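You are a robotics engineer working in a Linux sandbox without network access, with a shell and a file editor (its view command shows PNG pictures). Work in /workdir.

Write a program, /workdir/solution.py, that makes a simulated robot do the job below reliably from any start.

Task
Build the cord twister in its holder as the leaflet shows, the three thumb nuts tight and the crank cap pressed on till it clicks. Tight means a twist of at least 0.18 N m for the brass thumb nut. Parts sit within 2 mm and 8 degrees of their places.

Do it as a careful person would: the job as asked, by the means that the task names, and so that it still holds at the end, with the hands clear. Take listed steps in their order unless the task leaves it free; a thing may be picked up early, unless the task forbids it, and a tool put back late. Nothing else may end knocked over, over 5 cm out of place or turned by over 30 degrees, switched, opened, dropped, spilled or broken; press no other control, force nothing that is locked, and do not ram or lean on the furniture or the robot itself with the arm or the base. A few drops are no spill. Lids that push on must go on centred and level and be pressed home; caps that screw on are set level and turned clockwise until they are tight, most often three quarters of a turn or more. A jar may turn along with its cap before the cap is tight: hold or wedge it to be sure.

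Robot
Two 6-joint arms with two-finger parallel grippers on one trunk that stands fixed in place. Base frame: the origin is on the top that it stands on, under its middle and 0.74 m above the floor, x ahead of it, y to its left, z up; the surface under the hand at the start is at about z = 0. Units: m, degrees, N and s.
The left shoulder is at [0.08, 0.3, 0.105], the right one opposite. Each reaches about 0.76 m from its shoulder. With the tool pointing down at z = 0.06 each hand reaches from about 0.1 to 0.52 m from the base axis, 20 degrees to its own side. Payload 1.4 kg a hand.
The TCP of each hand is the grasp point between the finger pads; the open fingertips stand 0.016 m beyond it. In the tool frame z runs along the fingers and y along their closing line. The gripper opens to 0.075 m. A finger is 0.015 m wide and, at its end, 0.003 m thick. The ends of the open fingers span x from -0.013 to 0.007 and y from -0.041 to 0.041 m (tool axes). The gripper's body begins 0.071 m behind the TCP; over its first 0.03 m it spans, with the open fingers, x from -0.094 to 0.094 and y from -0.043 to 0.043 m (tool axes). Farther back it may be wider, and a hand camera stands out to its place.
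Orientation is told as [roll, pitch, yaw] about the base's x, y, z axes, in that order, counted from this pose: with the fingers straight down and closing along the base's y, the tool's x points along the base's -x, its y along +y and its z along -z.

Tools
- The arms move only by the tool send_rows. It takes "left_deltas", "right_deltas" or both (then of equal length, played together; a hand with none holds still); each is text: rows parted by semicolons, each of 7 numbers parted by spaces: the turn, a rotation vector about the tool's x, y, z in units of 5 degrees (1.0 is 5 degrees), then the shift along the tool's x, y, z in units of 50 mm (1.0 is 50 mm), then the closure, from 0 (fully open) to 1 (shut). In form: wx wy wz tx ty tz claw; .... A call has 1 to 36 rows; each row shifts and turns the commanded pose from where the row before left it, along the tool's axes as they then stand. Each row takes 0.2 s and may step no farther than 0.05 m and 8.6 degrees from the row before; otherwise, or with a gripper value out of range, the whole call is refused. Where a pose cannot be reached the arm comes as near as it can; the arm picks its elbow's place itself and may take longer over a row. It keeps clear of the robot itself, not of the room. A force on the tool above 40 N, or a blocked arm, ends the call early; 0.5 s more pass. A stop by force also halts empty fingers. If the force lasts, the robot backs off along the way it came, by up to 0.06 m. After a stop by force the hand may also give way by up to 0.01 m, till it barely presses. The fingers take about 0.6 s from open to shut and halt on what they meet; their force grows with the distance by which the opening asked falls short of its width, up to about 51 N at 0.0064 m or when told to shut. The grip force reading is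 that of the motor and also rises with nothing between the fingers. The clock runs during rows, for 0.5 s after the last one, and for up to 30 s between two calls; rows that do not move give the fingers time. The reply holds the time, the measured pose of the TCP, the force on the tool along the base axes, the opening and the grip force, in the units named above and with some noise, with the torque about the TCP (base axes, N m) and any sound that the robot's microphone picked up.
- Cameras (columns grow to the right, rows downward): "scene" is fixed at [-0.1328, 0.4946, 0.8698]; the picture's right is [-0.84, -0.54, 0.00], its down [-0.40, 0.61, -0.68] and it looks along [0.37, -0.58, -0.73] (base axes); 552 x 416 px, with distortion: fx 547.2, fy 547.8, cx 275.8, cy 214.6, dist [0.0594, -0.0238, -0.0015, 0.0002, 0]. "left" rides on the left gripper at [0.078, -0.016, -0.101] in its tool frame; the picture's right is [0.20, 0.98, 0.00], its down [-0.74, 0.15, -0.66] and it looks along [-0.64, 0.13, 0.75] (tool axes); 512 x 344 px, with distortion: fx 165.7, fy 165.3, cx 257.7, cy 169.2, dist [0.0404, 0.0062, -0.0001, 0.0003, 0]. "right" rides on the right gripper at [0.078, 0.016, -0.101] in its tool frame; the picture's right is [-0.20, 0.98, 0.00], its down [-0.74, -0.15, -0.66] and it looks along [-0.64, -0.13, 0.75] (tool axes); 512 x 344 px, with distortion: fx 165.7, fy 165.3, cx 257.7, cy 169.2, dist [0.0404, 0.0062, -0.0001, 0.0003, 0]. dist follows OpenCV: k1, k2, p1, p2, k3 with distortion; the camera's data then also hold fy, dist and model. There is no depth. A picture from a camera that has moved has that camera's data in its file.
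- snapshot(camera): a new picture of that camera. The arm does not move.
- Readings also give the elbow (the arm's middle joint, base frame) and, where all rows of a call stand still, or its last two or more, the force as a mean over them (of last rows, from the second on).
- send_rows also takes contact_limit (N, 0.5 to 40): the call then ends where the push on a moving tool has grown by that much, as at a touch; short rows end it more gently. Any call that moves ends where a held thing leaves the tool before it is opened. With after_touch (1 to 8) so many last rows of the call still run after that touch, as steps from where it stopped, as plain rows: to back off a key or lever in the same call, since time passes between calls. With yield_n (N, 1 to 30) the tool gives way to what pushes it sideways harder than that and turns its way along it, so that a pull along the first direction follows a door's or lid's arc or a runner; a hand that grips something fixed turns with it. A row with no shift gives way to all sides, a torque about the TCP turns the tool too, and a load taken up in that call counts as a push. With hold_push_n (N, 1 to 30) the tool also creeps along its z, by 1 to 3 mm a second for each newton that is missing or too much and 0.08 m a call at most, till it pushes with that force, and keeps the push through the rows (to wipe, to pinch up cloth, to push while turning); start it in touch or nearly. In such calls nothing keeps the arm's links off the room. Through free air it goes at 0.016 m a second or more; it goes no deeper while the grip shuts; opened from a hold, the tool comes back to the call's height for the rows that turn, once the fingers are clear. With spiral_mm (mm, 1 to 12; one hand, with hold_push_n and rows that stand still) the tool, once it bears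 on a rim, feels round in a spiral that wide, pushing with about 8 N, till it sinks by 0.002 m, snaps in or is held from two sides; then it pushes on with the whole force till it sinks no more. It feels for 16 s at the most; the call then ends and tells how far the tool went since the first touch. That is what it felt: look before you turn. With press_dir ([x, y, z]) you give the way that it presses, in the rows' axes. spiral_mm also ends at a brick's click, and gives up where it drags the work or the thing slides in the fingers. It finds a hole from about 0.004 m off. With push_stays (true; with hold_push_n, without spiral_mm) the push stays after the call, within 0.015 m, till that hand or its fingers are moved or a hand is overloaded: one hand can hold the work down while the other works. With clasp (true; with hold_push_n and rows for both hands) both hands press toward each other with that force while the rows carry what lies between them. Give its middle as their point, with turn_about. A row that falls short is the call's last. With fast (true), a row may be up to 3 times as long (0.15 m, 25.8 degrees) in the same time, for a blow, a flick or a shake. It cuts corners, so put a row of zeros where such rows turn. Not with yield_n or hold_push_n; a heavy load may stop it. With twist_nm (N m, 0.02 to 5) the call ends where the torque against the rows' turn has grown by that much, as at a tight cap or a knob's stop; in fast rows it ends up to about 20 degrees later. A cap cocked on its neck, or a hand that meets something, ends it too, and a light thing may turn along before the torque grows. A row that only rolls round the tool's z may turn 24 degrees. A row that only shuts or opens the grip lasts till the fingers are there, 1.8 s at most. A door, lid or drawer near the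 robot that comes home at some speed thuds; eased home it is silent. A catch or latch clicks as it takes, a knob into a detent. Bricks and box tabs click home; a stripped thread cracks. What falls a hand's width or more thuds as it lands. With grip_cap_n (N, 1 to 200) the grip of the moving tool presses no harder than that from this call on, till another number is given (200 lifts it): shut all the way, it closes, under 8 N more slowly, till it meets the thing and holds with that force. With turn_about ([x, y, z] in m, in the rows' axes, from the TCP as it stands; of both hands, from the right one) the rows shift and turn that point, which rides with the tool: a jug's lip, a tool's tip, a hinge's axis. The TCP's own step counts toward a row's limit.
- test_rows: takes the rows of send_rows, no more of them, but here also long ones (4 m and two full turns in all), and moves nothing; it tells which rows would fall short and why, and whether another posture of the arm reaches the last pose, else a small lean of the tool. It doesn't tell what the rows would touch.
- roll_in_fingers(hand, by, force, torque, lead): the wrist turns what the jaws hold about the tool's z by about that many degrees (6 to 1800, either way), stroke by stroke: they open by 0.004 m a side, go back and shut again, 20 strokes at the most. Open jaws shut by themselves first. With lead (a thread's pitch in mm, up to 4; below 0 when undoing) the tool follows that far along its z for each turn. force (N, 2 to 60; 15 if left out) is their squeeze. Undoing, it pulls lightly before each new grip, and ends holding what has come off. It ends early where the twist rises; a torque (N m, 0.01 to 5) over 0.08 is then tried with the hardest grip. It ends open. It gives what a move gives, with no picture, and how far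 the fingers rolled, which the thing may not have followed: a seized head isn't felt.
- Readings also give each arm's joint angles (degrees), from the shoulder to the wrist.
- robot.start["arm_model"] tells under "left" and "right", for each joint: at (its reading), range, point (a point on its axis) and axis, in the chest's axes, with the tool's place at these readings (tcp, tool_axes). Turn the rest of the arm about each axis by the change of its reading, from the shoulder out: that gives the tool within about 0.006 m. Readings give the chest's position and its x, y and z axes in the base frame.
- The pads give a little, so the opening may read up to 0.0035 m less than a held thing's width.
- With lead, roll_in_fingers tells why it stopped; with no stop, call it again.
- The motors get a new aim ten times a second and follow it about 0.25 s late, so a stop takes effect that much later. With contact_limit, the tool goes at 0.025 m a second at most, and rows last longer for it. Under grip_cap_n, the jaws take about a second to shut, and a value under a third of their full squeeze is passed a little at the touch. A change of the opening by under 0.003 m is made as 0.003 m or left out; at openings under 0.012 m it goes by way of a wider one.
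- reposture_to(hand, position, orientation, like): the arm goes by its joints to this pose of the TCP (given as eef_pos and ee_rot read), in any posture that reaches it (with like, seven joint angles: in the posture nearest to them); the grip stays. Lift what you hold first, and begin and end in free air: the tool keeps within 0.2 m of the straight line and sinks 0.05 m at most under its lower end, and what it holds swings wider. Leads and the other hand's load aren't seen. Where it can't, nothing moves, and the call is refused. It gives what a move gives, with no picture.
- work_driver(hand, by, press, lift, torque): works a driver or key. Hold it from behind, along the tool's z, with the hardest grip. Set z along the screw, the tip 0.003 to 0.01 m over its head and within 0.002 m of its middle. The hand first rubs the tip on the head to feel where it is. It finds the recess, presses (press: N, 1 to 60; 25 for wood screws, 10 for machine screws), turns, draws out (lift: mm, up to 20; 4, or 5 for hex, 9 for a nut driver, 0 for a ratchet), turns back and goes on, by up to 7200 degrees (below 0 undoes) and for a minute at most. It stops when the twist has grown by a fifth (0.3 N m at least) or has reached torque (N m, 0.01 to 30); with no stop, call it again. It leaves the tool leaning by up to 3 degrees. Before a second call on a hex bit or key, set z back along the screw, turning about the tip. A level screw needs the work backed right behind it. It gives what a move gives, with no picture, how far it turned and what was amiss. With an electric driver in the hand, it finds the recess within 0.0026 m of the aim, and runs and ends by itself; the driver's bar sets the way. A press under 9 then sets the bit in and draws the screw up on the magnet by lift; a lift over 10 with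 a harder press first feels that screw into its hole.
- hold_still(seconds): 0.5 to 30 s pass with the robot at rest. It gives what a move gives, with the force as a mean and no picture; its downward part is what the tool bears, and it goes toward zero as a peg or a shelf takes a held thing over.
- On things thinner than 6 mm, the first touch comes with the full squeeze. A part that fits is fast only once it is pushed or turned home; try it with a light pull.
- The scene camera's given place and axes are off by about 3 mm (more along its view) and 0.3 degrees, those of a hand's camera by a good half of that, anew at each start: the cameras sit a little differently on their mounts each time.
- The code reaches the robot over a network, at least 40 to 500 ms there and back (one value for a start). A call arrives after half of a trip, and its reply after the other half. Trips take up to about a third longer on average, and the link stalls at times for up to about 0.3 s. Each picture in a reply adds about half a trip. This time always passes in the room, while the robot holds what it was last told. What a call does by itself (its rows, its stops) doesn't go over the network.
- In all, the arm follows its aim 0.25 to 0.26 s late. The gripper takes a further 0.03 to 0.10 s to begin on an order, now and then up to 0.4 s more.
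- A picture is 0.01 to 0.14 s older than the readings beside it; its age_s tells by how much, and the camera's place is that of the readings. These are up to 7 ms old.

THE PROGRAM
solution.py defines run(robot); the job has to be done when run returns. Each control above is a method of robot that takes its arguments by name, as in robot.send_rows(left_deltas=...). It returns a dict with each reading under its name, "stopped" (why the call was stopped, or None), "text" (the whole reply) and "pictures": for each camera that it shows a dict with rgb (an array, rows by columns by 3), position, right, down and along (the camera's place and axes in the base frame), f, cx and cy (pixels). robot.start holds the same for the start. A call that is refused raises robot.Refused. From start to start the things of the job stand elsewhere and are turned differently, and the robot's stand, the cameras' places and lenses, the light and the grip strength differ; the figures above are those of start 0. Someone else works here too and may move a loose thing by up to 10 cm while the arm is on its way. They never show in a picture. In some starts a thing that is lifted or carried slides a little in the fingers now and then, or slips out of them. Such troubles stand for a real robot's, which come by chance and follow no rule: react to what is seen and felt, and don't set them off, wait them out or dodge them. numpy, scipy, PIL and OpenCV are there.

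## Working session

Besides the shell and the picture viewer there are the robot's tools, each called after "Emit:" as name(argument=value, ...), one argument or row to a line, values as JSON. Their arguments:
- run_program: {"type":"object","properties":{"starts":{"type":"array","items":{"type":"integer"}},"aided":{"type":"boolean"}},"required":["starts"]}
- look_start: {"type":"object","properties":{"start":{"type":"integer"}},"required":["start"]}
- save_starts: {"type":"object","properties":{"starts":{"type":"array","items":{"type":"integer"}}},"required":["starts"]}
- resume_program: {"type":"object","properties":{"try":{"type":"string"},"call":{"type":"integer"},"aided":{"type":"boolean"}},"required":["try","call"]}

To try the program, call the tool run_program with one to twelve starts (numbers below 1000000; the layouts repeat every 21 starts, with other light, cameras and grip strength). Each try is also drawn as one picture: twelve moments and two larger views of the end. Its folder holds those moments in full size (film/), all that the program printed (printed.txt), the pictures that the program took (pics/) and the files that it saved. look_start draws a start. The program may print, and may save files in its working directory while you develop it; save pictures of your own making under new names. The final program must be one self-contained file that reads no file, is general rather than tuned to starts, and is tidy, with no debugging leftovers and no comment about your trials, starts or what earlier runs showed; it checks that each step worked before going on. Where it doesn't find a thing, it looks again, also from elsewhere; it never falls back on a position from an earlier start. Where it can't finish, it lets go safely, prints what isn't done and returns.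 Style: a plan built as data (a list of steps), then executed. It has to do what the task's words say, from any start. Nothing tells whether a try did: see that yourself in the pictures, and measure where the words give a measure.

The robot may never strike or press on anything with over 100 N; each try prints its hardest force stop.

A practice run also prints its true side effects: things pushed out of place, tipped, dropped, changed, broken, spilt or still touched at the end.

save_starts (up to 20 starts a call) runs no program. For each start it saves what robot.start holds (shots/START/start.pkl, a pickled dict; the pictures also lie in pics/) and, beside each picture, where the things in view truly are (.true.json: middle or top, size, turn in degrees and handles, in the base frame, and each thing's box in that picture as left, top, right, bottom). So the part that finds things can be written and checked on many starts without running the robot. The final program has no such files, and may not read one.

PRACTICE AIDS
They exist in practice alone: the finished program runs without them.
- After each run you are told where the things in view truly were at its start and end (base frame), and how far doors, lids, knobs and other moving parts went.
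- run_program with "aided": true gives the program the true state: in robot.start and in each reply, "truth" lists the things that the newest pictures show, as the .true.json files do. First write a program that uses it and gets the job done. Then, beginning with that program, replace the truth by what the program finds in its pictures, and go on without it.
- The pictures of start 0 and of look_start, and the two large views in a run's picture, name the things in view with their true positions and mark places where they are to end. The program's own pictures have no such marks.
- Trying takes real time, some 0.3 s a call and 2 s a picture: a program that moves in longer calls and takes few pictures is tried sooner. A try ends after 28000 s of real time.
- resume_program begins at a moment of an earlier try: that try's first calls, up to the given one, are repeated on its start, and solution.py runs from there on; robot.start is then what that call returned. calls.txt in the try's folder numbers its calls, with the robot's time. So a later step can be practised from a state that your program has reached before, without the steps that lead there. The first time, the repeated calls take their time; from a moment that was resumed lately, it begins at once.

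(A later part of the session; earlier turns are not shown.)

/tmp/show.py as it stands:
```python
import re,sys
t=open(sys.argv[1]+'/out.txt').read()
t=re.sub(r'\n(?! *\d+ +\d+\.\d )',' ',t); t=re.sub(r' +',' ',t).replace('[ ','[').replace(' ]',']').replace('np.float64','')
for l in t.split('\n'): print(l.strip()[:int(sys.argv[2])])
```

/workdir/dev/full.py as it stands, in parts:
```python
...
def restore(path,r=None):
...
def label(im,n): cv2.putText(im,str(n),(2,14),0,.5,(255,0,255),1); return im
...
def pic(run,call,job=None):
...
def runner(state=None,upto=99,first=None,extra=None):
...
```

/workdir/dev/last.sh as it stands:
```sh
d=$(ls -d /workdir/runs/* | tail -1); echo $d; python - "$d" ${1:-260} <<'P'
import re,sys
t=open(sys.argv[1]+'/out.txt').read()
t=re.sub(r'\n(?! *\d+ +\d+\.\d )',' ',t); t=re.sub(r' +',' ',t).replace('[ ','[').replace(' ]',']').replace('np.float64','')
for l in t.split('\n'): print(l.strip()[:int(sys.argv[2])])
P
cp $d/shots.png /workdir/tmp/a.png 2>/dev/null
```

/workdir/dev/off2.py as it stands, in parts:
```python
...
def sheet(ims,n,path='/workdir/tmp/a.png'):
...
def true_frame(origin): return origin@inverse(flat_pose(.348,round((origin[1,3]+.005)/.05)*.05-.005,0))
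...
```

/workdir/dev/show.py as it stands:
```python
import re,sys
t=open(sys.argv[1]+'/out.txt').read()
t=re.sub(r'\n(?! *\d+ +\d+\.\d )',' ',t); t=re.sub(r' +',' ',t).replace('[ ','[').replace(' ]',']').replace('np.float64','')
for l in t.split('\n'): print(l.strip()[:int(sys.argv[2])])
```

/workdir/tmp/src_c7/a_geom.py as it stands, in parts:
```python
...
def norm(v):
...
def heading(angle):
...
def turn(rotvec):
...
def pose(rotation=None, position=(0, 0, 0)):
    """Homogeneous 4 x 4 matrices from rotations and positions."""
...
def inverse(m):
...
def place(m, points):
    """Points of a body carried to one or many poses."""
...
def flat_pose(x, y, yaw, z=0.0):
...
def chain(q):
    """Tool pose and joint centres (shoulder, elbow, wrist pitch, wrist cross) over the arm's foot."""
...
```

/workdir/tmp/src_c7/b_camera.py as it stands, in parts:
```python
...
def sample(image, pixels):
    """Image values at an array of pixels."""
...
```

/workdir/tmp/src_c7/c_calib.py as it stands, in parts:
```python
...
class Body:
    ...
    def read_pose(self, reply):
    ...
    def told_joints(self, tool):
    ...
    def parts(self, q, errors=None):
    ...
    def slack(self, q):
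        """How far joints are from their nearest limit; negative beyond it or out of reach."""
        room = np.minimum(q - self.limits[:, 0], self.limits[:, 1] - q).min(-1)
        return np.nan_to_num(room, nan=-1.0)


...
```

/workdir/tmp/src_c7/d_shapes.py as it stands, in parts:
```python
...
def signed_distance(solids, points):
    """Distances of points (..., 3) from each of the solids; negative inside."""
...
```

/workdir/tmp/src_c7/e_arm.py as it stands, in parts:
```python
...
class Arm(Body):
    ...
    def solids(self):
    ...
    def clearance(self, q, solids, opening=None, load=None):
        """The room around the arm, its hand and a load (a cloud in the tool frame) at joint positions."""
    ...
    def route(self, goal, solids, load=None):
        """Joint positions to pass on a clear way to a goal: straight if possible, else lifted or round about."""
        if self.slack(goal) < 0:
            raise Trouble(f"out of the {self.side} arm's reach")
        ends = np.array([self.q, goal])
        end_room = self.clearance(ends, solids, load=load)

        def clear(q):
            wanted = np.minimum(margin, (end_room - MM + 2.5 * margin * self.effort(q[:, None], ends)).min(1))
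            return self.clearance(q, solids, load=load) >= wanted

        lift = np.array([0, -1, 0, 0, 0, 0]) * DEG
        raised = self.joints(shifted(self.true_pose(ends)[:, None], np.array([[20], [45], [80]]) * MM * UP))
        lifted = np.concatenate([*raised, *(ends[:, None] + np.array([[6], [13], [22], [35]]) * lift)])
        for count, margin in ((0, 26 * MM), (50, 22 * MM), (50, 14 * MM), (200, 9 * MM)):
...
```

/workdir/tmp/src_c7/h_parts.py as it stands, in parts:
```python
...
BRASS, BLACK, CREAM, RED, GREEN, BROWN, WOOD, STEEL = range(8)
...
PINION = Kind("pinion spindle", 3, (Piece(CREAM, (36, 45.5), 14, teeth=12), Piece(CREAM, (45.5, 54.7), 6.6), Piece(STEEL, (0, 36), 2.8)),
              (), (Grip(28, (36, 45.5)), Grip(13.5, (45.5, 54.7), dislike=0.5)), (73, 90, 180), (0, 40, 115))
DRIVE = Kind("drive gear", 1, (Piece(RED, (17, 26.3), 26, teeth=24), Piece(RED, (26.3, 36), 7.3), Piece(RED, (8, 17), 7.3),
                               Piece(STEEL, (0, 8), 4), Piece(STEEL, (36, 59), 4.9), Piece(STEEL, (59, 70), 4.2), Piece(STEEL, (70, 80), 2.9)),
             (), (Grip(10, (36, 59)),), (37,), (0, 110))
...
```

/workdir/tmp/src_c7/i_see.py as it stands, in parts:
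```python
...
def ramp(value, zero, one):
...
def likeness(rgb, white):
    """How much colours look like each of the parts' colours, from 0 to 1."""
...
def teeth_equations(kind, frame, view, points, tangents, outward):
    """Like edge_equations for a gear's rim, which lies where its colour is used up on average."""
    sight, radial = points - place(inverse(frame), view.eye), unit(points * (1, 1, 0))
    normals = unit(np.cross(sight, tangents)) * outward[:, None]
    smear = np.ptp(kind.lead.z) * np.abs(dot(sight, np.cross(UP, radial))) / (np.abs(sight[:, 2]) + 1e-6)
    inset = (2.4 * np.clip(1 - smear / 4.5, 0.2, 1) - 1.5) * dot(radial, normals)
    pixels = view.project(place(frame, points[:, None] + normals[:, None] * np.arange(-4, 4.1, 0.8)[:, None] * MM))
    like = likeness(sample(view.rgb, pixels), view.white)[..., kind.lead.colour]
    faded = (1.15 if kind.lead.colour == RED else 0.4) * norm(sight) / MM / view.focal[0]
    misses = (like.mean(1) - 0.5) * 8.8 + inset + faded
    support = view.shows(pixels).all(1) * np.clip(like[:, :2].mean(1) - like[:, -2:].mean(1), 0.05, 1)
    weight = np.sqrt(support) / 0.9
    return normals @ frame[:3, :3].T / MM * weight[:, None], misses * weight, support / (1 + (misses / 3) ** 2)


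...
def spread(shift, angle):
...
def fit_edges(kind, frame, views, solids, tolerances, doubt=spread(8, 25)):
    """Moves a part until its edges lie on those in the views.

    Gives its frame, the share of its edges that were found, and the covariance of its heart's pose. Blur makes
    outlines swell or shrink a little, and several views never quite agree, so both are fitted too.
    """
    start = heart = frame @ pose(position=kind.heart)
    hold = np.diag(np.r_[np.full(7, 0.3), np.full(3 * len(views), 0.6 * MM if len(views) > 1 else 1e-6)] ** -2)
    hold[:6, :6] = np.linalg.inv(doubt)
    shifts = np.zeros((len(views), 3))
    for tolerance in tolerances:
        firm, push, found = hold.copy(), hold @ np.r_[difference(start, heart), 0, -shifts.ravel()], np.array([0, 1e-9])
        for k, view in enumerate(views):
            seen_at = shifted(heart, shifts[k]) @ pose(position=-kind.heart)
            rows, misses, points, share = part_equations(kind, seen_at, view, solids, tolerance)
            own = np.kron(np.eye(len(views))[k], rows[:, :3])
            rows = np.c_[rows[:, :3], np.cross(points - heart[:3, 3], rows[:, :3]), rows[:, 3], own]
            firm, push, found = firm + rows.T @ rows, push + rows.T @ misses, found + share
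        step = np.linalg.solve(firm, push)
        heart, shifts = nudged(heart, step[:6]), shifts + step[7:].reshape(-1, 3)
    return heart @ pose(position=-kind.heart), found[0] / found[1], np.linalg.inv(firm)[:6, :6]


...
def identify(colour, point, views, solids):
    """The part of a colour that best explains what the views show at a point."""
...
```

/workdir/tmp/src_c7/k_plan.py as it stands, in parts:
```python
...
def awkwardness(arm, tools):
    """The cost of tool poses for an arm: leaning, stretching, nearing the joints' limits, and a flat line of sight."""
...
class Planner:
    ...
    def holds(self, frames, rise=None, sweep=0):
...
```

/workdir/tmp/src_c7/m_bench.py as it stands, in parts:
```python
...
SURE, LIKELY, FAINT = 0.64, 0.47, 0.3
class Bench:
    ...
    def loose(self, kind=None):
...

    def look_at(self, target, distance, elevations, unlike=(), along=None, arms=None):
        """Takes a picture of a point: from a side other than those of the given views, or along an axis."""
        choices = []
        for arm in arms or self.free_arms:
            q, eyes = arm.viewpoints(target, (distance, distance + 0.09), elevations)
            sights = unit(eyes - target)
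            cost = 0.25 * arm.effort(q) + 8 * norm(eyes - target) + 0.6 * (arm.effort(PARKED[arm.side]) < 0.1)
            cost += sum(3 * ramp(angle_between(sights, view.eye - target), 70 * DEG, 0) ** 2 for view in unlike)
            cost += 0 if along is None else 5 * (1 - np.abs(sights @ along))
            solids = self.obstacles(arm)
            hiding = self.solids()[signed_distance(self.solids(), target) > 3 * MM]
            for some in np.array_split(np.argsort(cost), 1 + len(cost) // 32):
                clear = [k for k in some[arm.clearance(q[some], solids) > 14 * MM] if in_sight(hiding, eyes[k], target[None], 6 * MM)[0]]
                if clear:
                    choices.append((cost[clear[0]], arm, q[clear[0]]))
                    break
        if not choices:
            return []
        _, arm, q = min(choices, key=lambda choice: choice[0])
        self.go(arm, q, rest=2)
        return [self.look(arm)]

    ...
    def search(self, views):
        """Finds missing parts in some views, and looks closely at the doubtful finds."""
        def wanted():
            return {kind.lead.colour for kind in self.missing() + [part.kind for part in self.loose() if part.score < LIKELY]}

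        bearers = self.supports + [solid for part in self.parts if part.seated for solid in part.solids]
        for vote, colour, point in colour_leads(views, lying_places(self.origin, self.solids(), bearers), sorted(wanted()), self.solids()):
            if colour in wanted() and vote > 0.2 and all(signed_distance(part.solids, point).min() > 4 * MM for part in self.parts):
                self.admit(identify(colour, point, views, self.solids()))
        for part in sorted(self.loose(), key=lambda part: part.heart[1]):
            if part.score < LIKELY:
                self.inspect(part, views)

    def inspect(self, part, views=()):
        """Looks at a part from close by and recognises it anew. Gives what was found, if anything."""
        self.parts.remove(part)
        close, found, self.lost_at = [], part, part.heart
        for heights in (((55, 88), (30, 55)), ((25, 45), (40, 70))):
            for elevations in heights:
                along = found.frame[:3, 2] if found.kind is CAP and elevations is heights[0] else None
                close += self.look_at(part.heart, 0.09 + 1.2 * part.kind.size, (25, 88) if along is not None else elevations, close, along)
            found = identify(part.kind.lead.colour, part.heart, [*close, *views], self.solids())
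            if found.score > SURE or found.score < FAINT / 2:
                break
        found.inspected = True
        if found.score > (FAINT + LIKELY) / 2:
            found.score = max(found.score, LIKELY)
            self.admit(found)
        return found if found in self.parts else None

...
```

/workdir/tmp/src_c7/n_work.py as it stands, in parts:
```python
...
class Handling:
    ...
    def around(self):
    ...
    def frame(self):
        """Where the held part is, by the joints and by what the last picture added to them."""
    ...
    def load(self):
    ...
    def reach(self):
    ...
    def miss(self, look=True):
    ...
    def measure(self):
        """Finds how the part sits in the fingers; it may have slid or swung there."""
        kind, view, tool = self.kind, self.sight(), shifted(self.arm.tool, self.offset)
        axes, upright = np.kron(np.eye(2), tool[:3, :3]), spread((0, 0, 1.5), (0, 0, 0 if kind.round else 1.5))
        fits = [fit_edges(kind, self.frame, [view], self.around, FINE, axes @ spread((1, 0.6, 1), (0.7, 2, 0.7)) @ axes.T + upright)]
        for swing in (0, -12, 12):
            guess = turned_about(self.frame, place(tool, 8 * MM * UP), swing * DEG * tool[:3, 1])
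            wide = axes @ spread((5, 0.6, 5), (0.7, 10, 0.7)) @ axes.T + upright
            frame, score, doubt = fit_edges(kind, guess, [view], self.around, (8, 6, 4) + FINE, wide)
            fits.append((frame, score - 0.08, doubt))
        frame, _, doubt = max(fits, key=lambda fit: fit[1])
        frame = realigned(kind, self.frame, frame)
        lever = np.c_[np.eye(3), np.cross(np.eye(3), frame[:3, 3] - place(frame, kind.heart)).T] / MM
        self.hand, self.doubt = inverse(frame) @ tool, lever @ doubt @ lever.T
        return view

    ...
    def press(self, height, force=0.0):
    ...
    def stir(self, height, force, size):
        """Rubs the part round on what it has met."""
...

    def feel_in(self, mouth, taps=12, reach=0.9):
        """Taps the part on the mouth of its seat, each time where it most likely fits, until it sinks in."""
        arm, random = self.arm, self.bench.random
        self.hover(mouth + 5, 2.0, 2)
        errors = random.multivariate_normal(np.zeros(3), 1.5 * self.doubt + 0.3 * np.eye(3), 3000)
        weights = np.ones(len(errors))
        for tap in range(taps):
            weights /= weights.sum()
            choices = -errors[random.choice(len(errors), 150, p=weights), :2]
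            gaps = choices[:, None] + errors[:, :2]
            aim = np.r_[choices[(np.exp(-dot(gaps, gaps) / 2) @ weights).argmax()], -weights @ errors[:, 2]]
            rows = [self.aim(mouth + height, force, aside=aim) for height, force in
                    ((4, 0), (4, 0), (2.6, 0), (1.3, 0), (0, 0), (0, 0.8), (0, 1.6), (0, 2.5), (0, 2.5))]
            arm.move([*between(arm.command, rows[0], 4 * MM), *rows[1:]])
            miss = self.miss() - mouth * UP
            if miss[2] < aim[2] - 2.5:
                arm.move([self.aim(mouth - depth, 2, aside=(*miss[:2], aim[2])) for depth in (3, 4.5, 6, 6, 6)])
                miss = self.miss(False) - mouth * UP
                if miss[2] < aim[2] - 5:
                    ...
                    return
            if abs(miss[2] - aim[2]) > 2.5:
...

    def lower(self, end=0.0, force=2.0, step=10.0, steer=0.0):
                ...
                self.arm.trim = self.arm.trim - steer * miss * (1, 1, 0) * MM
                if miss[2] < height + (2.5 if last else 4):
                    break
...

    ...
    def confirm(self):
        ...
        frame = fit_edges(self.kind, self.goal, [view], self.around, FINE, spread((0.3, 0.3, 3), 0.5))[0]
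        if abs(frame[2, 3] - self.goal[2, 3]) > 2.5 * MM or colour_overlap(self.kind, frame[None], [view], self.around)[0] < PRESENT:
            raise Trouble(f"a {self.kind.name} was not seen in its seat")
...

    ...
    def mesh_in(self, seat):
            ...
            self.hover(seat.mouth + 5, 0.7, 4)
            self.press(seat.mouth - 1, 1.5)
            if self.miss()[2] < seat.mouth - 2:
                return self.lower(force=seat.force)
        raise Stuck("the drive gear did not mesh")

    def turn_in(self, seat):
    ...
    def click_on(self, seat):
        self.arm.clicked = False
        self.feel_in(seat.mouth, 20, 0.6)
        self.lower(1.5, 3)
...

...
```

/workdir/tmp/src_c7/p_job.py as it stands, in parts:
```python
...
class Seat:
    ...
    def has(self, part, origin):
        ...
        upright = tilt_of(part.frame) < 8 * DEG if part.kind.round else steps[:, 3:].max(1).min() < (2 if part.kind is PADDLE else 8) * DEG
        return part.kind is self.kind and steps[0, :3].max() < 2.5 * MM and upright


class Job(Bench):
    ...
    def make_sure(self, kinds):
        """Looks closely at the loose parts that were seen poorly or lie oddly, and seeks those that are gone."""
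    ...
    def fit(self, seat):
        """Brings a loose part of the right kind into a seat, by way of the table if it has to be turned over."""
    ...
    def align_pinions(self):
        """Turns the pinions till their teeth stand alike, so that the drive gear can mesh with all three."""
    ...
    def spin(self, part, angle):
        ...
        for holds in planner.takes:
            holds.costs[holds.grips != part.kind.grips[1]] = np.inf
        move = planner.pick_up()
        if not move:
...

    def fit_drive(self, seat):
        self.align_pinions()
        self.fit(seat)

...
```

```bash
cd /workdir; export OMP_NUM_THREADS=1 OPENBLAS_NUM_THREADS=1; python dev/show.py runs/039_start35 190 | sed -n '/STEP s8/,/STEP s11/p' | grep -v "  miss\| miss " ; cat > tmp/t62.py <<'E'
import sys;sys.path.insert(0,'/workdir/dev')
from full import *
import re
run='runs/039_start35'; job=restore(run+'/last.pkl')['job']; M=true_frame(job.origin)
ims=[]
for l in open(run+'/out.txt'):
    if 'measure' in l and 163<int(l.split()[0])<338:
        c=int(l.split()[0]); v=pic(run,c,job); tool=v.pose@inverse(v.arm.mount)
        im,d=around(v,place(tool,(0,0,.02)),.11,400,.8); ims.append(label(im,c))
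sheet(ims,3)
E
python tmp/t62.py
```

```text
163 343.6 STEP s8 pinion 1 cpu118
168 362.5 inspect pinion[-144 196 13] t96 s0.68 -> pinion[-144 197 14] t93 s0.71 T[0.1 0.3 -0.5] t96 9s
168 362.5 PLAN pinion[-220 -43 14] t89 s0.76 left c-0.4 g28 o42 [-39. -0. 23.] leans 14 1 to [-153 111 3] t73 relay 6s
177 394.4 grasp ov0.92 open26.5 f55 [-0.5 -0.1 -0.3]
180 400.6 measure [-0.6 1.2 0.1 -0.2 0.3 -0.9] sd [0.5 0.7 1.1] off [0. -0. -0.] T[0.7 0.7 -0.4] t73 0s
185 406.3 laid pinion[-169 150 16] t71 s0.77 True T[0.7 1.9 0.4] t73
185 406.3 PLAN pinion[-169 150 16] t71 s0.77 left c0.9 g13.5 o27 [-47. -0. 39.] leans 11 59 to [36 0 32] t0 direct 0s
194 415.7 grasp ov0.95 open11.9 f55 [-0.2 -0.9 0.6]
195 417.1 HOME h195
197 423.1 measure [-0. 0. 0. 0. 0. 0.] sd [1.2 1.6 1.6] off [-0.1 -1.1 -0.4] T[-0.2 0.6 0.6] t4 0s
218 451.8 confirm ov0.89 T[-0. -1.1 -0.1] t0
218 451.8 STEP s9 pinion 2 cpu137
218 451.8 PLAN pinion[-144 197 14] t93 s0.71 left c-0.4 g28 o42 [-41. -0. 14.] leans 15 17 to [-148 151 3] t73 relay 4s
227 469.4 grasp ov0.80 open25.4 f55 [0.6 1.5 -1.4]
230 473.4 measure [-0.2 0.5 1. -0. 0.5 -0.6] sd [0.5 0.2 1.1] off [-0. -0.6 0.2] T[-1.6 0.3 -0.6] t79 0s
235 478.7 laid pinion[-185 153 15] t70 s0.47 False T[-1.9 1.3 -0.2] t73
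238 488.4 ! send_rows {} None ["left hand out of reach, approached as far as the arm can: row 17 (row 17: the arm can't take that pose from this posture; short by 0.024 m and 5.0 degrees)"]
238 488.4 TROUBLE pinion 2: the left arm was stopped: out of reach
244 501.5 search 3 10s new ['pinion[-185 152 16] t72 s0.76'] missing []
244 501.5 PLAN pinion[-185 152 16] t72 s0.76 right c0.5 g28 o42 [-32. -0. 37.] leans 20 52 to [-18 31 32] t0 direct 0s
253 529.5 grasp ov0.87 open25.9 f55 [0.8 1.2 -0.2]
254 530.9 HOME h254
256 538.5 measure [-0.6 -0.1 0.8 0. 0.4 0.] sd [1.1 0.9 1.4] off [-0.7 1. -0.1] T[0.2 0.4 1.8] t1 0s
265 551.7 stir [19.1 2. 1.] [-1.3 -0.2 13.3]
272 559.4 confirm ov0.82 T[0.1 0.1 -0.1] t0
272 559.4 STEP s10 pinion 3 cpu157
272 559.4 PLAN pinion[-31 280 14] t90 s0.65 right c2.5 g13.5 o21 [-47. -0. 39.] leans 30 59 to [-18 -31 32] t0 direct 0s
281 572.3 grasp ov0.82 open12.2 f55 [0.7 0.3 1.1]
282 573.6 HOME h282
284 580.8 measure [-0.2 -0. 0. -0. 0. -0.] sd [0.8 1.8 1.6] off [-0.5 0.4 0.2] T[1.1 -1.7 2.2] t3 0s
313 623.8 measure [0. -0. -0. -0. -0. -0.] sd [0.8 1.8 1.6] off [0.3 -0.9 0.2] T[1. -1. 1.7] t3 0s
338 656.3 confirm ov0.89 T[1. 0.9 -0.1] t0
338 656.3 STEP s11 drive gear cpu162
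```

View /workdir/tmp/a.png

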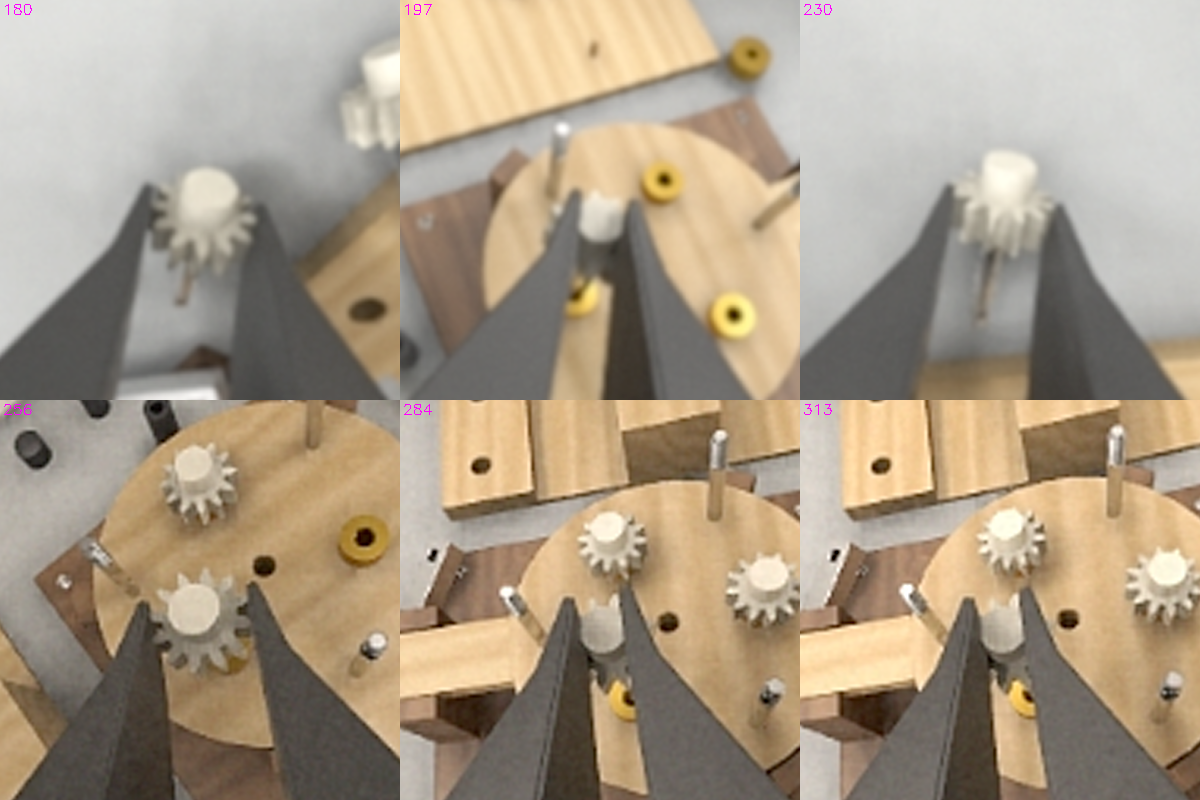

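```bash
cd /workdir; export OMP_NUM_THREADS=1 OPENBLAS_NUM_THREADS=1; cat > tmp/t63.py <<'E'
import sys;sys.path.insert(0,'/workdir/dev')
from full import *
run='runs/039_start35'; job=restore(run+'/last.pkl')['job']; C=pickle.load(open(run+'/calls.pkl','rb'))
arm=job.arms[1]; print(arm.limits/DEG)
prev=[c for c in C if c[0]<238 and 'left_eef_pos' in c[3]][-1]; T=arm.read_pose(prev[3]); print(prev[0],prev[3]['left_joint angles'])
c=[c for c in C if c[0]==238][0]
for k,row in enumerate(c[2]['left_deltas'].split(';')):
    v=np.array(row.split(),float); T=T@pose(turn(v[:3]*ROW_TURN),v[3:6]*ROW_SHIFT); q=arm.told_joints(T); print(k+1,q/DEG,np.hypot(*(place(T,-WRIST_TO_TCP)-arm.foot)[:2]).round(3))
print(c[3]['left_joint angles'])
E
python tmp/t63.py
```

```text
[[-173.  148.]
 [ -88.  118.]
 [  25.  175.]
 [ -88.   88.]
 [ -88.   88.]
 [-118.  118.]]
236 [54.8, -12.2, 0.0, 114.6, 65.6, 99.2, 66.3]
1 [-55.2 -13.8 114.6  64.4   9.   63.3] 0.228
2 [-55.6 -15.5 114.6  63.3   8.8  60.3] 0.223
3 [-56.3 -18.6 114.6  61.1   8.4  54.8] 0.215
4 [-57.1 -21.8 114.6  58.9   8.   49.1] 0.205
5 [-57.8 -25.  114.6  56.7   7.6  43.4] 0.194
6 [-58.5 -28.2 114.6  54.5   7.2  37.6] 0.183
7 [-59.3 -31.4 114.6  52.3   6.7  31.9] 0.17
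8 [-59.9 -34.6 114.5  50.1   6.2  26.2] 0.157
9 [-60.6 -37.8 114.5  47.9   5.7  20.5] 0.144
10 [-61.2 -41.  114.5  45.7   5.2  14.8] 0.129
11 [-61.7 -44.2 114.5  43.5   4.5   9.1] 0.114
12 [-62.1 -47.4 114.4  41.3   3.8   3.4] 0.098
13 [-62.1 -47.9 114.4  41.    3.7   2.7] 0.096
14 [-61.1 -53.6 115.9  40.4   5.9  -2.9] 0.069
15 [-58.5 -59.6 117.3  39.7   6.7  -8.8] 0.041
16 [-44.8 -65.7 118.9  39.   -3.4 -14.8] 0.013
17 [ 98.3 -39.5 123.7 189.6 -37.2 158.4] 0.016
18 [108.4 -35.1 126.2 188.1 -30.6 152.4] 0.041
19 [ 99.  -39.4 126.4 185.9 -36.7 151.3] 0.02
20 [  8.8 -70.5 123.6  42.5 -56.3 -35.5] 0.005
21 [-60.  -68.2 125.3  41.8   9.1 -33.1] 0.021
22 [-68.6 -64.7 126.3  43.3  14.3 -34.3] 0.04
23 [-73.2 -61.3 127.4  44.8  15.6 -35.8] 0.057
24 [-76.9 -57.8 128.4  46.3  15.9 -37.2] 0.074
25 [-80.  -54.4 129.5  47.9  15.8 -38.7] 0.089
26 [-83.  -50.9 130.6  49.4  15.4 -40.2] 0.103
27 [-85.9 -47.5 131.7  50.9  15.  -41.7] 0.115
28 [-88.7 -44.  132.7  52.4  14.4 -43.2] 0.127
29 [-91.2 -40.8 133.8  53.8  13.9 -44.6] 0.136
30 [-92.9 -38.6 134.5  54.8  13.5 -45.5] 0.141
31 [-94.5 -36.6 135.1  55.6  13.2 -46.4] 0.146
32 [-96.  -34.6 135.7  56.5  12.8 -47.2] 0.15
33 [-97.5 -32.7 136.3  57.3  12.4 -48.1] 0.154
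34 [-97.5 -32.7 136.3  57.3  12.4 -48.1] 0.154
35 [-97.5 -32.7 136.3  57.3  12.4 -48.1] 0.154
[52.4, -68.2, 0.0, 119.8, 38.7, 96.1, -16.5]
```

```bash
cd /workdir; cat > dev/ed.py <<'E'
def sub(path,old,new,count=1):
    p='/workdir/src/'+path if '/' not in path else path; s=open(p).read()
    assert s.count(old)==count,(path,s.count(old),old[:60]); open(p,'w').write(s.replace(old,new))
E
cat > tmp/ed1.py <<'E'
import sys;sys.path.insert(0,'/workdir/dev')
from ed import sub
sub('i_see.py','''    like = likeness(sample(view.rgb, pixels), view.white)[..., kind.lead.colour]
    faded = (1.15 if kind.lead.colour == RED else 0.4) * norm(sight) / MM / view.focal[0]
''','''    rgb = sample(view.rgb, pixels)
    like, faded = likeness(rgb, view.white)[..., kind.lead.colour], 0.4 * norm(sight) / MM / view.focal[0]
    if kind.lead.colour == RED:
        warm = np.log((rgb[..., 0] + 4) / (rgb[..., 1] + 4))
        like, faded = ramp(warm, warm[:, -2:].mean(1, keepdims=True).clip(None, 0.4), max(np.median(warm[:, :2]), 0.6)), 1.7 * faded
''')
sub('i_see.py','''np.r_[np.full(7, 0.3), np.full(3''','''np.r_[np.full(7, 0.6 if kind.lead.teeth else 0.3), np.full(3''')
sub('c_calib.py','''        """How far joints are from their nearest limit; negative beyond it or out of reach."""
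        room = np.minimum(q - self.limits[:, 0], self.limits[:, 1] - q).min(-1)
        return np.nan_to_num(room, nan=-1.0)''','''        """How far joints are from their limits and the wrist from standing over the foot; negative beyond that or out of reach."""
        room = np.minimum(q - self.limits[:, 0], self.limits[:, 1] - q).min(-1)
        outward = dot(chain(q)[1][..., 3, :], heading(q[..., 0]))
        return np.nan_to_num(np.minimum(room, 5 * (outward - 0.05)), nan=-1.0)''')
sub('e_arm.py','''        end_room = self.clearance(ends, solids, load=load)
''','''        end_room, end_slack = self.clearance(ends, solids, load=load), self.slack(ends).min()
''')
sub('e_arm.py','''            return self.clearance(q, solids, load=load) >= wanted''','''            return (self.clearance(q, solids, load=load) >= wanted) & (self.slack(q) > min(end_slack - DEG, DEG))''')
sub('h_parts.py','dislike=0.5)), (73','dislike=1.8)), (73')
sub('m_bench.py','''unlike=(), along=None, arms=None):
        """Takes a picture of a point: from a side other than those of the given views, or along an axis."""
        choices = []''','''unlike=(), along=None, arms=None, part=None):
        """Takes a picture of a point, or of a part there: from a side other than those of the given views, or along an axis."""
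        choices, hiding = [], self.solids(part)[signed_distance(self.solids(part), target) > 3 * MM]''')
sub('m_bench.py','''            hiding = self.solids()[signed_distance(self.solids(), target) > 3 * MM]
''','')
sub('m_bench.py','''        self.parts.remove(part)
        close, found, self.lost_at''','''        close, found, self.lost_at''')
sub('m_bench.py','''                close += self.look_at(part.heart, 0.09 + 1.2 * part.kind.size, (25, 88) if along is not None else elevations, close, along)
            found = identify(part.kind.lead.colour, part.heart, [*close, *views], self.solids())
            if found.score > SURE or found.score < FAINT / 2:
                break
''','''                elevations = elevations if along is None else (25, 88)
                close += self.look_at(part.heart, 0.09 + 1.2 * part.kind.size, elevations, close, along, part=part)
            found = identify(part.kind.lead.colour, part.heart, [*close, *views], self.solids(part))
            if found.score > SURE or found.score < FAINT / 2:
                break
        self.parts.remove(part)
''')
sub('m_bench.py','''            if part.score < LIKELY:
                self.inspect(part, views)''','''            if part.score < LIKELY and part in self.parts:
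                self.inspect(part, views)''')
sub('p_job.py','''            holds.costs[holds.grips != part.kind.grips[1]] = np.inf
''','''            holds.costs += awkwardness(holds.arm, holds.frames @ flat_pose(0, 0, 1.5 * angle) @ holds.hands[:, None])
            holds.costs[holds.grips != part.kind.grips[1]] = np.inf
''')
sub('p_job.py','''        self.align_pinions()
        self.fit(seat)''','''        self.make_sure([DRIVE])
        if all(norm((part.heart - self.origin[:3, 3])[:2]) > DECK_RADIUS * MM for part in self.loose(DRIVE)):
            self.align_pinions()
        self.fit(seat)''')
sub('p_job.py','steps[0, :3].max() < 2.5 * MM and upright','steps[0, :3].max() < 3.5 * MM and upright')
sub('n_work.py','abs(frame[2, 3] - self.goal[2, 3]) > 2.5 * MM','abs(frame[2, 3] - self.goal[2, 3]) > 4 * MM')
sub('n_work.py','spread((1, 0.6, 1), (0.7, 2, 0.7))','spread((1, 0.6, 1), (0.7, 2.8, 0.7))')
sub('n_work.py','def feel_in(self, mouth, taps=12, reach=0.9):','def feel_in(self, mouth, taps=20, reach=0.9):')
sub('n_work.py','self.feel_in(seat.mouth, 20, 0.6)','self.feel_in(seat.mouth, 25, 0.6)')
sub('n_work.py','''                if miss[2] < height + (2.5 if last else 4):''','''                if miss[2] < height + (2.5 if last and not stirs else 4):''')
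sub('n_work.py','''            self.press(seat.mouth - 1, 1.5)
            if self.miss()[2] < seat.mouth - 2:
''','''            self.press(seat.mouth - 1, 1.5)
            if self.miss()[2] > seat.mouth - 3:
                self.stir(seat.mouth - 1, 2.5, 1)
            if self.miss(False)[2] < seat.mouth - 3:
''')
E
python tmp/ed1.py; cat > solution.py <<'E'
import sys;sys.path.insert(0,'/workdir/dev')
from full import *
run=runner('039_start35/s11.pkl')
E
```

```text
(no output)
```

Emit:
resume_program(
  try="039_start35",
  call=338,
  aided=true,
)

```text
start 35: the program ran to its end; ended at 1940 s after 699 calls; force stops 0; side effects: none; picture: runs/040_start35/film.png
truly, at the start (base frame, m): brass bush middle [0.216, 0.278, 0.008], turned 81.0 degrees; pinion spindle middle [0.217, 0.132, 0.016], turned -124.0 degrees; spacer middle [0.325, -0.256, 0.022], turned -144.0 degrees; pinion spindle middle [0.112, -0.1, 0.014], turned 96.0 degrees; spacer middle [0.499, -0.055, 0.014], turned -20.0 degrees; brass bush middle [0.16, 0.071, 0.008], turned 148.0 degrees; pinion spindle middle [0.323, 0.241, 0.014], turned -20.0 degrees; spacer middle [0.455, -0.072, 0.014], turned 82.0 degrees; drive gear middle [0.424, 0.172, 0.044], turned -95.0 degrees; gear cover middle [0.399, -0.35, 0.016], turned 95.0 degrees; twister crank middle [0.214, 0.001, 0.028], turned -121.0 degrees; brass thumb nut middle [0.213, -0.163, 0.007], turned 25.0 degrees; brass thumb nut middle [0.133, -0.17, 0.007], turned -18.0 degrees; brass thumb nut middle [0.481, -0.134, 0.007], turned 22.0 degrees; crank cap middle [0.5, -0.012, 0.007], turned 128.0 degrees; braiding die middle [0.424, 0.326, 0.02], turned -90.0 degrees
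truly, at the end (base frame, m): drive gear middle [0.348, -0.055, 0.091], turned 34.0 degrees; gear cover middle [0.348, -0.055, 0.096], turned 149.0 degrees; twister crank middle [0.201, 0.073, 0.009], turned -74.0 degrees; brass thumb nut middle [0.296, -0.055, 0.099], turned 156.0 degrees; brass thumb nut middle [0.373, -0.101, 0.099], turned -18.0 degrees; brass thumb nut middle [0.374, -0.011, 0.099], turned -121.0 degrees; crank cap middle [0.5, -0.012, 0.007], turned 128.0 degrees; twister paddle middle [0.317, -0.055, 0.078], turned -90.0 degrees; spindle board middle [0.361, 0.139, 0.022], turned -90.0 degrees; black thumb nut middle [0.268, 0.326, 0.015], turned -90.0 degrees; die bridge middle [0.368, 0.382, 0.022], turned 0.0 degrees; black thumb nut middle [0.338, 0.326, 0.015], turned -90.0 degrees; bridge board middle [0.368, 0.355, 0.009], turned -90.0 degrees; braiding die middle [0.424, 0.326, 0.02], turned -90.0 degrees; cover board middle [0.37, -0.25, 0.01], turned -90.0 degrees; navy bobbin middle [0.268, 0.783, 0.036], turned -90.0 degrees
truly, parts that move: flat box lid flap turns from 90 (shut) to 0 (open) degrees: 0 at the start, 0 to 0 on the way, 0 at the end; flat box left lid wing turns from 90 (shut) to 0 (open) degrees: 0 at the start, 0 to 0 on the way, 0 at the end
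FAILED at crank
```

```bash
cd /workdir; sh dev/last.sh 200 | grep -v " sweep " | cut -c1-200
```

```text
/workdir/runs/040_start35
338 0.0 STEP s11 drive gear cpu1
342 666.4 inspect drive[75 227 24] t0 s0.72 -> drive[76 226 25] t0 s0.75 T[-0.1 0.3 -0.6] t0 2s
344 672.0 phase pinion 7.9 0.83
344 672.0 phase pinion -1.4 0.92
344 672.0 phase pinion -13.4 0.83
351 683.1 grasp ov0.74 open12.2 f54 [-2. 1.1 0.]
358 691.2 phase pinion 8.0 0.84
358 691.2 phase pinion 11.0 0.84
358 691.2 phase pinion -13.5 0.86
367 705.1 grasp ov0.74 open11.9 f55 [0.8 -1.4 0.]
374 713.1 phase pinion 7.9 0.86
374 713.1 phase pinion 10.5 0.71
374 713.1 phase pinion 9.7 0.83
374 713.1 PLAN drive[76 226 25] t0 s0.75 left c0.1 g10 o24 [-17. -0. 52.] leans 22 22 to [0 0 51] t0 direct 0s
384 728.1 grasp ov0.93 open8.6 f55 [-2.3 -1.4 0.]
385 729.7 HOME h385
388 738.9 measure [0.3 -0.5 0.9 -0. -1.1 -0.] sd [0.9 0.4 1.6] off [-0.1 0.3 -0.4] T[1.3 1.5 -1.8] t0 0s
389 738.9 phase drive -7.3 0.39
391 741.2 miss [0.4 0.1 9.3] T[1.8 1.8 -1.7] t1
393 742.3 miss [-0. 0.8 10.4] T[1.4 1.4 -1.6] t1
395 743.4 miss [0.7 -0.7 14.3] T[1. 1.1 -1.7] t1
397 744.5 miss [0.4 -0. 14.2] T[1.8 1.8 -1.8] t1
399 746.7 miss [-1.6 2.2 7.] T[1.1 1.6 -2.] t1
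400 751.5 stir [8. 2.5 1.] [-2.5 1.5 6.3]
402 753.2 miss [-1.6 -0.1 13.2] T[0.9 1.7 -1.8] t1
404 754.4 miss [-1.4 -0.6 13.8] T[1.1 1.2 -1.2] t1
406 755.5 miss [-1.1 -1.1 14.5] T[1.3 1.7 -1.5] t1
408 756.6 miss [-0.5 -1.1 14.8] T[0.9 1.8 -1.2] t1
410 758.9 miss [-1.9 2. 6.5] T[1.9 1.5 -1.6] t1
411 763.8 stir [8. 2.5 1.] [-2.1 2. 6.3]
413 765.6 miss [3.3 1.6 18.5] T[1.4 0.9 -1.6] t1
415 766.8 miss [2. 0.5 17.9] T[1.1 1. -1.1] t1
417 767.9 miss [-0.3 0.7 14.5] T[1.9 0.9 -1.5] t1
419 769.0 miss [-0.4 0.7 14.5] T[1.8 0.9 -1.5] t1
421 771.3 miss [-0.4 0.4 4.7] T[0.9 1.3 -1.3] t1
423 773.8 miss [-0.1 0.9 -1.5] T[1.2 1.6 -1.5] t1
427 777.4 confirm ov0.77 T[1.1 0. 0.] t0
427 777.4 STEP s12 spacer 1 cpu8
427 777.4 PLAN spacer[151 0 14] t0 s0.84 right c0.4 g14 o28 [-4. -0. 28.] leans 14 14 to [26 45 59] t0 direct 0s
437 795.2 grasp ov0.74 open12.7 f55 [0.7 1.7 -0.]
438 796.8 HOME h438
441 806.6 measure [-0.6 0.1 -0.8 -0. -0.3 -0.] sd [0.5 0.6 1.5] off [0.3 0.3 0.1] T[1.2 0.7 -0.3] t1 0s
443 808.3 miss [0.2 1.7 49.8] T[1.2 0.7 -0.3] t0
445 809.4 miss [-0.1 1.3 49.5] T[0.9 0.3 0.4] t0
447 811.9 miss [-0.4 0.3 45.6] T[0.6 0.3 -0.5] t0
449 815.0 miss [-0.3 0. 41.3] T[0.8 0.1 0.2] t0
455 824.2 miss [0.7 -0. 1.1] T[1.7 -0. 1.] t0
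459 828.3 confirm ov0.57 T[0. 0. -0.1] t0
459 828.3 STEP s13 spacer 2 cpu9
459 828.3 PLAN spacer[107 -17 14] t0 s0.68 right c0.0 g14 o28 [-3. -0. 33.] leans 7 7 to [26 -45 59] t0 direct 1s
469 845.5 grasp ov0.58 open12.7 f55 [0.6 -0.6 0.]
470 847.1 HOME h470
472 850.3 measure [-0.7 0.2 -0.8 -0.1 -0.3 -0.] sd [0.4 0.6 1.3] off [0.5 -1.2 0.2] T[0.4 0.1 -0.6] t1 0s
474 851.7 miss [-1.7 -0.1 51.] T[0.3 -0.1 -0.1] t0
476 854.3 miss [-0.3 -1.2 45.7] T[0.6 0. -0.4] t1
478 857.2 miss [-0.2 -0.4 42.8] T[0.9 -0.3 -0.3] t0
484 866.4 miss [0. 0.5 0.1] T[1. 0.7 -0.] t0
488 870.4 confirm ov0.73 T[-0. -0. -0.1] t0
488 870.4 STEP s14 spacer 3 cpu11
488 870.4 PLAN spacer[-23 -201 22] t0 s0.65 right c-0.1 g14 o28 [2. -0. 29.] leans 7 7 to [-52 0 59] t0 direct 0s
497 881.4 grasp ov0.76 open12.7 f55 [1.3 -0.8 0.]
498 882.8 HOME h498
500 885.8 measure [-0.4 0.2 1.3 -0. -2.9 0.] sd [0.9 0.5 1.] off [0.5 -0.6 0.3] T[0.9 0.2 -1.8] t1 0s
502 887.1 miss [-0.1 1.5 51.5] T[0.9 0.5 -1.6] t3
504 889.6 miss [0.4 -0.1 43.7] T[1.3 -0. -2.4] t3
509 901.2 stir [9.5 2. 1.] [0.4 -0.2 9.1]
511 903.0 miss [0.1 0.1 5.2] T[-0. 0. -1.9] t2
512 907.5 stir [0. 2. 1.] [0.2 0. 3.9]
513 907.5 miss [0.2 0.1 3.8] T[0. 0. -2.3] t2
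517 911.3 confirm ov0.81 T[0. 0. -0.1] t0
517 911.3 STEP s15 cover cpu13
517 911.3 PLAN cover[51 -295 13] t5 s0.83 right c0.4 g22 o36 [2. 0. 24.] leans 7 7 to [0 0 87] t0 direct 0s
526 922.2 grasp ov0.97 open20.8 f55 [0.3 0.1 0.]
527 923.6 HOME h527
529 927.4 measure [-0.6 0.2 -0.4 0.3 0.1 1.4] sd [0.1 0.1 0.1] off [-0.1 0.4 0.5] T[1.2 0.7 -0.1] t0 0s
531 929.0 miss [0.1 0.3 46.3] T[1.2 0.4 0.8] t1
533 930.1 miss [-0.1 -0.2 46.4] T[1. 0.8 -0.1] t1
535 931.3 miss [1. 0.5 51.] T[1.1 0.6 0.5] t0
537 932.8 miss [-0.2 -0.4 47.7] T[0.9 0.7 0.2] t1
539 934.4 miss [0.6 0.2 44.7] T[0.7 0.2 0.2] t1
541 935.9 miss [-0.1 -0.4 41.4] T[1. 0.7 -0.1] t1
543 937.4 miss [-0. -0.4 36.9] T[1.1 0.7 0.4] t1
545 939.1 miss [-0. -0.3 33.2] T[1.1 0.7 -0.3] t1
547 940.7 miss [0.3 -0.1 32.] T[0.4 -0. 0.5] t1
549 942.2 miss [0.2 -0.1 27.3] T[0.3 -0.1 -0.2] t1
551 943.8 miss [0.1 -0.1 24.1] T[0.2 -0.1 0.6] t1
553 945.3 miss [0.1 -0.1 20.1] T[0.2 -0. 0.6] t1
555 946.9 miss [0.5 0.2 17.9] T[0.6 0.2 0.4] t1
557 948.4 miss [0.3 0.2 17.6] T[0.3 0.2 0.1] t0
559 949.9 miss [0.1 0.4 13.7] T[0.1 0.3 0.2] t0
561 951.4 miss [0. 0.2 9.6] T[0. 0.2 0.1] t0
563 953.0 miss [0. 0.2 5.1] T[1. 0.2 0.6] t0
565 955.1 miss [0.2 0.3 0.5] T[1.2 0.3 1.] t0
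569 958.5 confirm ov0.96 T[1. -0. 0.5] t0
569 958.5 STEP s16 thumb nut 1 on its stud cpu16
569 958.5 PLAN nut[132 -79 8] t0 s0.80 right c-0.3 g26 o40 [-1. -0. 23.] leans 7 7 to [26 45 98] t0 direct 0s
578 971.7 grasp ov0.82 open24.3 f55 [0.1 -0.6 -0.]
579 973.1 HOME h579
582 982.9 measure [-0.1 -0.3 -0.6 -0.1 -1.7 -0.] sd [0.6 0.4 1.] off [0.2 0.1 0.3] T[1.5 0.2 -0.3] t1 0s
584 984.5 miss [0.6 0.7 7.6] T[0.7 0.7 0.1] t1
586 985.8 miss [-0.5 -0.4 9.] T[0.6 0.7 0.5] t1
588 988.4 miss [-0.9 -0.6 7.7] T[1.3 0.4 0.2] t1
590 991.6 miss [-0.6 0.1 7.1] T[0.5 0.2 -0.4] t1
592 994.8 miss [-0.5 0.2 7.] T[0.7 0.2 -0.5] t1
594 998.0 miss [-0.7 0.2 6.9] T[0.5 0.2 0.4] t1
596 1001.1 miss [-0.7 0.3 6.7] T[0.5 0.4 0.2] t1
598 1004.3 miss [-0.7 0.4 6.8] T[0.5 0.5 0.2] t0
600 1007.5 miss [-0.1 -0.2 7.1] T[1.1 0.8 -0.4] t1
602 1010.7 miss [1.8 1.9 8.4] T[0.9 -0.1 -0.1] t1
604 1013.9 miss [-0.4 -0.1 6.6] T[0.8 0. 0.1] t0
606 1017.1 miss [-0.6 -0. 5.7] T[0.7 0. 0.2] t0
608 1020.3 miss [2.1 1.2 8.5] T[0.3 0.3 -0.] t1
610 1023.6 miss [2. 0.7 8.3] T[1.2 0.7 -0.2] t1
612 1026.8 miss [-0.1 -0.4 7.4] T[1.1 0.7 -0.1] t1
614 1030.0 miss [-0.4 -0. 5.5] T[0.8 0. 0.] t0
616 1033.2 miss [-0.6 0.1 5.4] T[0.6 0.1 -0.1] t0
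618 1036.5 miss [1.6 2.6 8.4] T[0.7 0.6 -0.1] t1
620 1039.6 miss [-0.6 0.1 5.] T[0.6 0.2 0.5] t0
622 1042.8 miss [-0.7 0.4 4.1] T[0.5 0.5 -0.5] t0
625 1045.9 miss [0.2 0.2 1.3] T[1.4 0.2 0.8] t0
629 1049.7 confirm ov0.87 T[1.1 0. -0.5] t0
629 1049.7 STEP s17 thumb nut 2 on its stud cpu21
629 1049.7 PLAN nut[-216 -115 8] t0 s0.68 left c1.6 g26 o40 [7. -0. 21.] leans 29 29 to [26 -45 98] t0 direct 1s
638 1069.4 grasp ov0.80 open24.3 f55 [0.6 -1.6 -0.1]
639 1071.0 HOME h639
641 1074.8 measure [0. 0.3 -0.7 -0. 0.3 0.] sd [0.6 0.8 0.4] off [0.8 -1.2 0.3] T[1.5 -0.9 0.5] t1 0s
643 1076.5 miss [-0.8 -0.6 11.] T[1.1 -0.6 0.5] t1
645 1077.7 miss [-1.1 -0.4 10.6] T[0.9 -0.4 0.1] t1
647 1080.3 miss [-0. -0.1 5.] T[1. -1.2 0.5] t1
650 1083.4 miss [-0.7 0.1 0.5] T[0.3 0.1 0.] t0
654 1087.1 confirm ov0.88 T[-0. 0. -0.5] t0
654 1087.1 STEP s18 thumb nut 3 on its stud cpu23
654 1087.1 PLAN nut[-136 -108 8] t0 s0.64 right c-0.2 g26 o40 [-0. -0. 21.] leans 0 0 to [-52 0 98] t0 direct 0s
664 1101.5 grasp ov0.85 open24.6 f55 [0.1 -0.5 -0.]
665 1102.8 HOME h665
666 1105.2 ! send_rows {} stopped in row 7 (right hand): the held thing left the tool; the commanded pose is now the measured one ['stopped in row 7 (right hand): the held thing left the tool; the com
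666 1105.2 TROUBLE thumb nut 3 on its stud: the right arm was stopped: stopped in row 7 (right hand): the held thing left the tool; the commanded pose is now the measured one
671 1113.9 inspect nut[-71 -26 18] t0 s0.47 -> nut[-81 -54 18] t0 s0.87 T[0.9 -0.2 -0.] t0 3s
671 1113.9 PLAN nut[-81 -54 18] t0 s0.87 left c1.0 g26 o40 [-3. -0. 20.] leans 22 22 to [-52 0 98] t0 direct 5s
681 1136.0 grasp ov0.73 open24.0 f55 [-0.9 0.5 0.1]
682 1137.6 HOME h682
685 1146.7 measure [1. 0.5 -0.3 0. -1.8 0.] sd [0.2 0.4 1.2] off [-0. -0.2 0.4] T[0.5 1. 0.1] t1 0s
687 1148.3 miss [-0.9 -0.2 15.4] T[0. 0.6 -0.1] t1
689 1151.0 miss [-0. 0.5 0.8] T[-0.1 0.3 0.3] t0
692 1154.1 miss [-0.2 0.2 0.3] T[-0.3 0. -0.2] t0
696 1158.1 confirm ov0.89 T[-0. -0.1 -0.5] t0
696 1158.1 STEP s19 thumb nut 1 tight cpu32
705 1180.0 tighten False free0.06 -119 [0.06]
815 1427.0 ! send_rows {'twist_nm': 0.11} stopped in row 3 (right hand): the torque grew by the amount asked; the commanded pose is now the measured one ['stopped in row 3 (right hand): the torque gre
823 1434.5 tighten True free0.09 -36 [-0.05, 0.14, 0.17, 0.22, 0.23, 0.32, 0.39, 0.41]
827 1438.0 confirm ov0.93 T[0. -0. 0.] t0
827 1438.0 STEP s20 thumb nut 2 tight cpu35
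896 1654.8 ! send_rows {'twist_nm': 0.11} stopped in row 10 (right hand): the torque grew by the amount asked; the commanded pose is now the measured one ['stopped in row 10 (right hand): the torque g
903 1661.8 tighten True free0.08 -87 [-0.08, 0.1, 0.14, 0.2, 0.25, 0.35, 0.36]
907 1664.7 confirm ov0.90 T[1.1 0.9 0.] t0
907 1664.7 STEP s21 thumb nut 3 tight cpu37
949 1799.2 ! send_rows {'twist_nm': 0.11} stopped in row 19 (right hand): the torque grew by the amount asked; the commanded pose is now the measured one ['stopped in row 19 (right hand): the torque g
967 1816.9 tighten False free0.09 -198 [0.0, 0.05, 0.07, 0.04, 0.05, 0.1, 0.09, 0.11, 0.08, 0.15, 0.1, 0.05, 0.09, 0.1, 0.08, 0.07, 0.08, 0.08]
973 1832.0 ! send_rows {'twist_nm': 0.11} stopped in row 16 (right hand): the torque grew by the amount asked; the commanded pose is now the measured one ['stopped in row 16 (right hand): the torque g
991 1849.7 tighten False free0.09 -190 [-0.02, 0.05, 0.17, 0.09, 0.12, 0.06, 0.11, 0.1, 0.1, 0.11, 0.1, 0.09, 0.09, 0.18, 0.16, 0.07, 0.13, 0.12]
1009 1907.2 ! send_rows {'twist_nm': 0.11} stopped in row 18 (right hand): the torque grew by the amount asked; the commanded pose is now the measured one ['stopped in row 18 (right hand): the torque 
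1019 1917.2 tighten True free0.09 -165 [-0.01, 0.14, 0.13, 0.19, 0.19, 0.41, 0.34, 0.25, 0.42, 0.45]
1023 1920.3 confirm ov0.88 T[0.1 -0. 0.] t0
1023 1920.3 STEP s22 crank cpu39
1023 1920.3 PLAN crank[-148 36 29] t21 s0.53 right c0.5 g18 o32 [-10. 0. 24.] leans 31 14 to [0 0 110] t0 direct 0s
1030 1930.4 grasp ov0.49 open16.7 f55 [0.5 0.2 0.7]
1031 1932.0 HOME h1031
1032 1933.8 ! send_rows {} stopped in row 6 (right hand): the held thing left the tool; the commanded pose is now the measured one ['stopped in row 6 (right hand): the held thing left the tool; the co
1032 1933.8 TROUBLE crank: the right arm was stopped: stopped in row 6 (right hand): the held thing left the tool; the commanded pose is now the measured one
1037 1940.0 inspect crank[-153 76 26] t0 s0.47 -> crank[-145 104 8] t89 s0.73 T[1.4 0.8 -1.] t90 4s
1037 1940.0 PLAN NONE crank[-145 104 8] t89 s0.73 direct 1s
1037 1940.0 TROUBLE crank: a part cannot be taken where it lies
1037 1940.0 PLAN NONE crank[-145 104 8] t89 s0.73 direct 2s
1037 1940.0 TROUBLE crank: a part cannot be taken where it lies
1037 1940.0 PLAN NONE crank[-145 104 8] t89 s0.73 direct 2s
1037 1940.0 TROUBLE crank: a part cannot be taken where it lies
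1037 1940.0 PLAN NONE crank[-145 104 8] t89 s0.73 direct 2s
1037 1940.0 TROUBLE crank: a part cannot be taken where it lies
1037 1940.0 PLAN NONE crank[-145 104 8] t89 s0.73 direct 2s
1037 1940.0 TROUBLE crank: a part cannot be taken where it lies
1037 1940.0 PLAN NONE crank[-145 104 8] t89 s0.73 direct 2s
1037 1940.0 TROUBLE crank: a part cannot be taken where it lies
1037 1940.0 PLAN NONE crank[-145 104 8] t89 s0.73 direct 2s
1037 1940.0 TROUBLE crank: a part cannot be taken where it lies
1037 1940.0 FAILED it went wrong too often
1037 1940.0 END False cpu57
```

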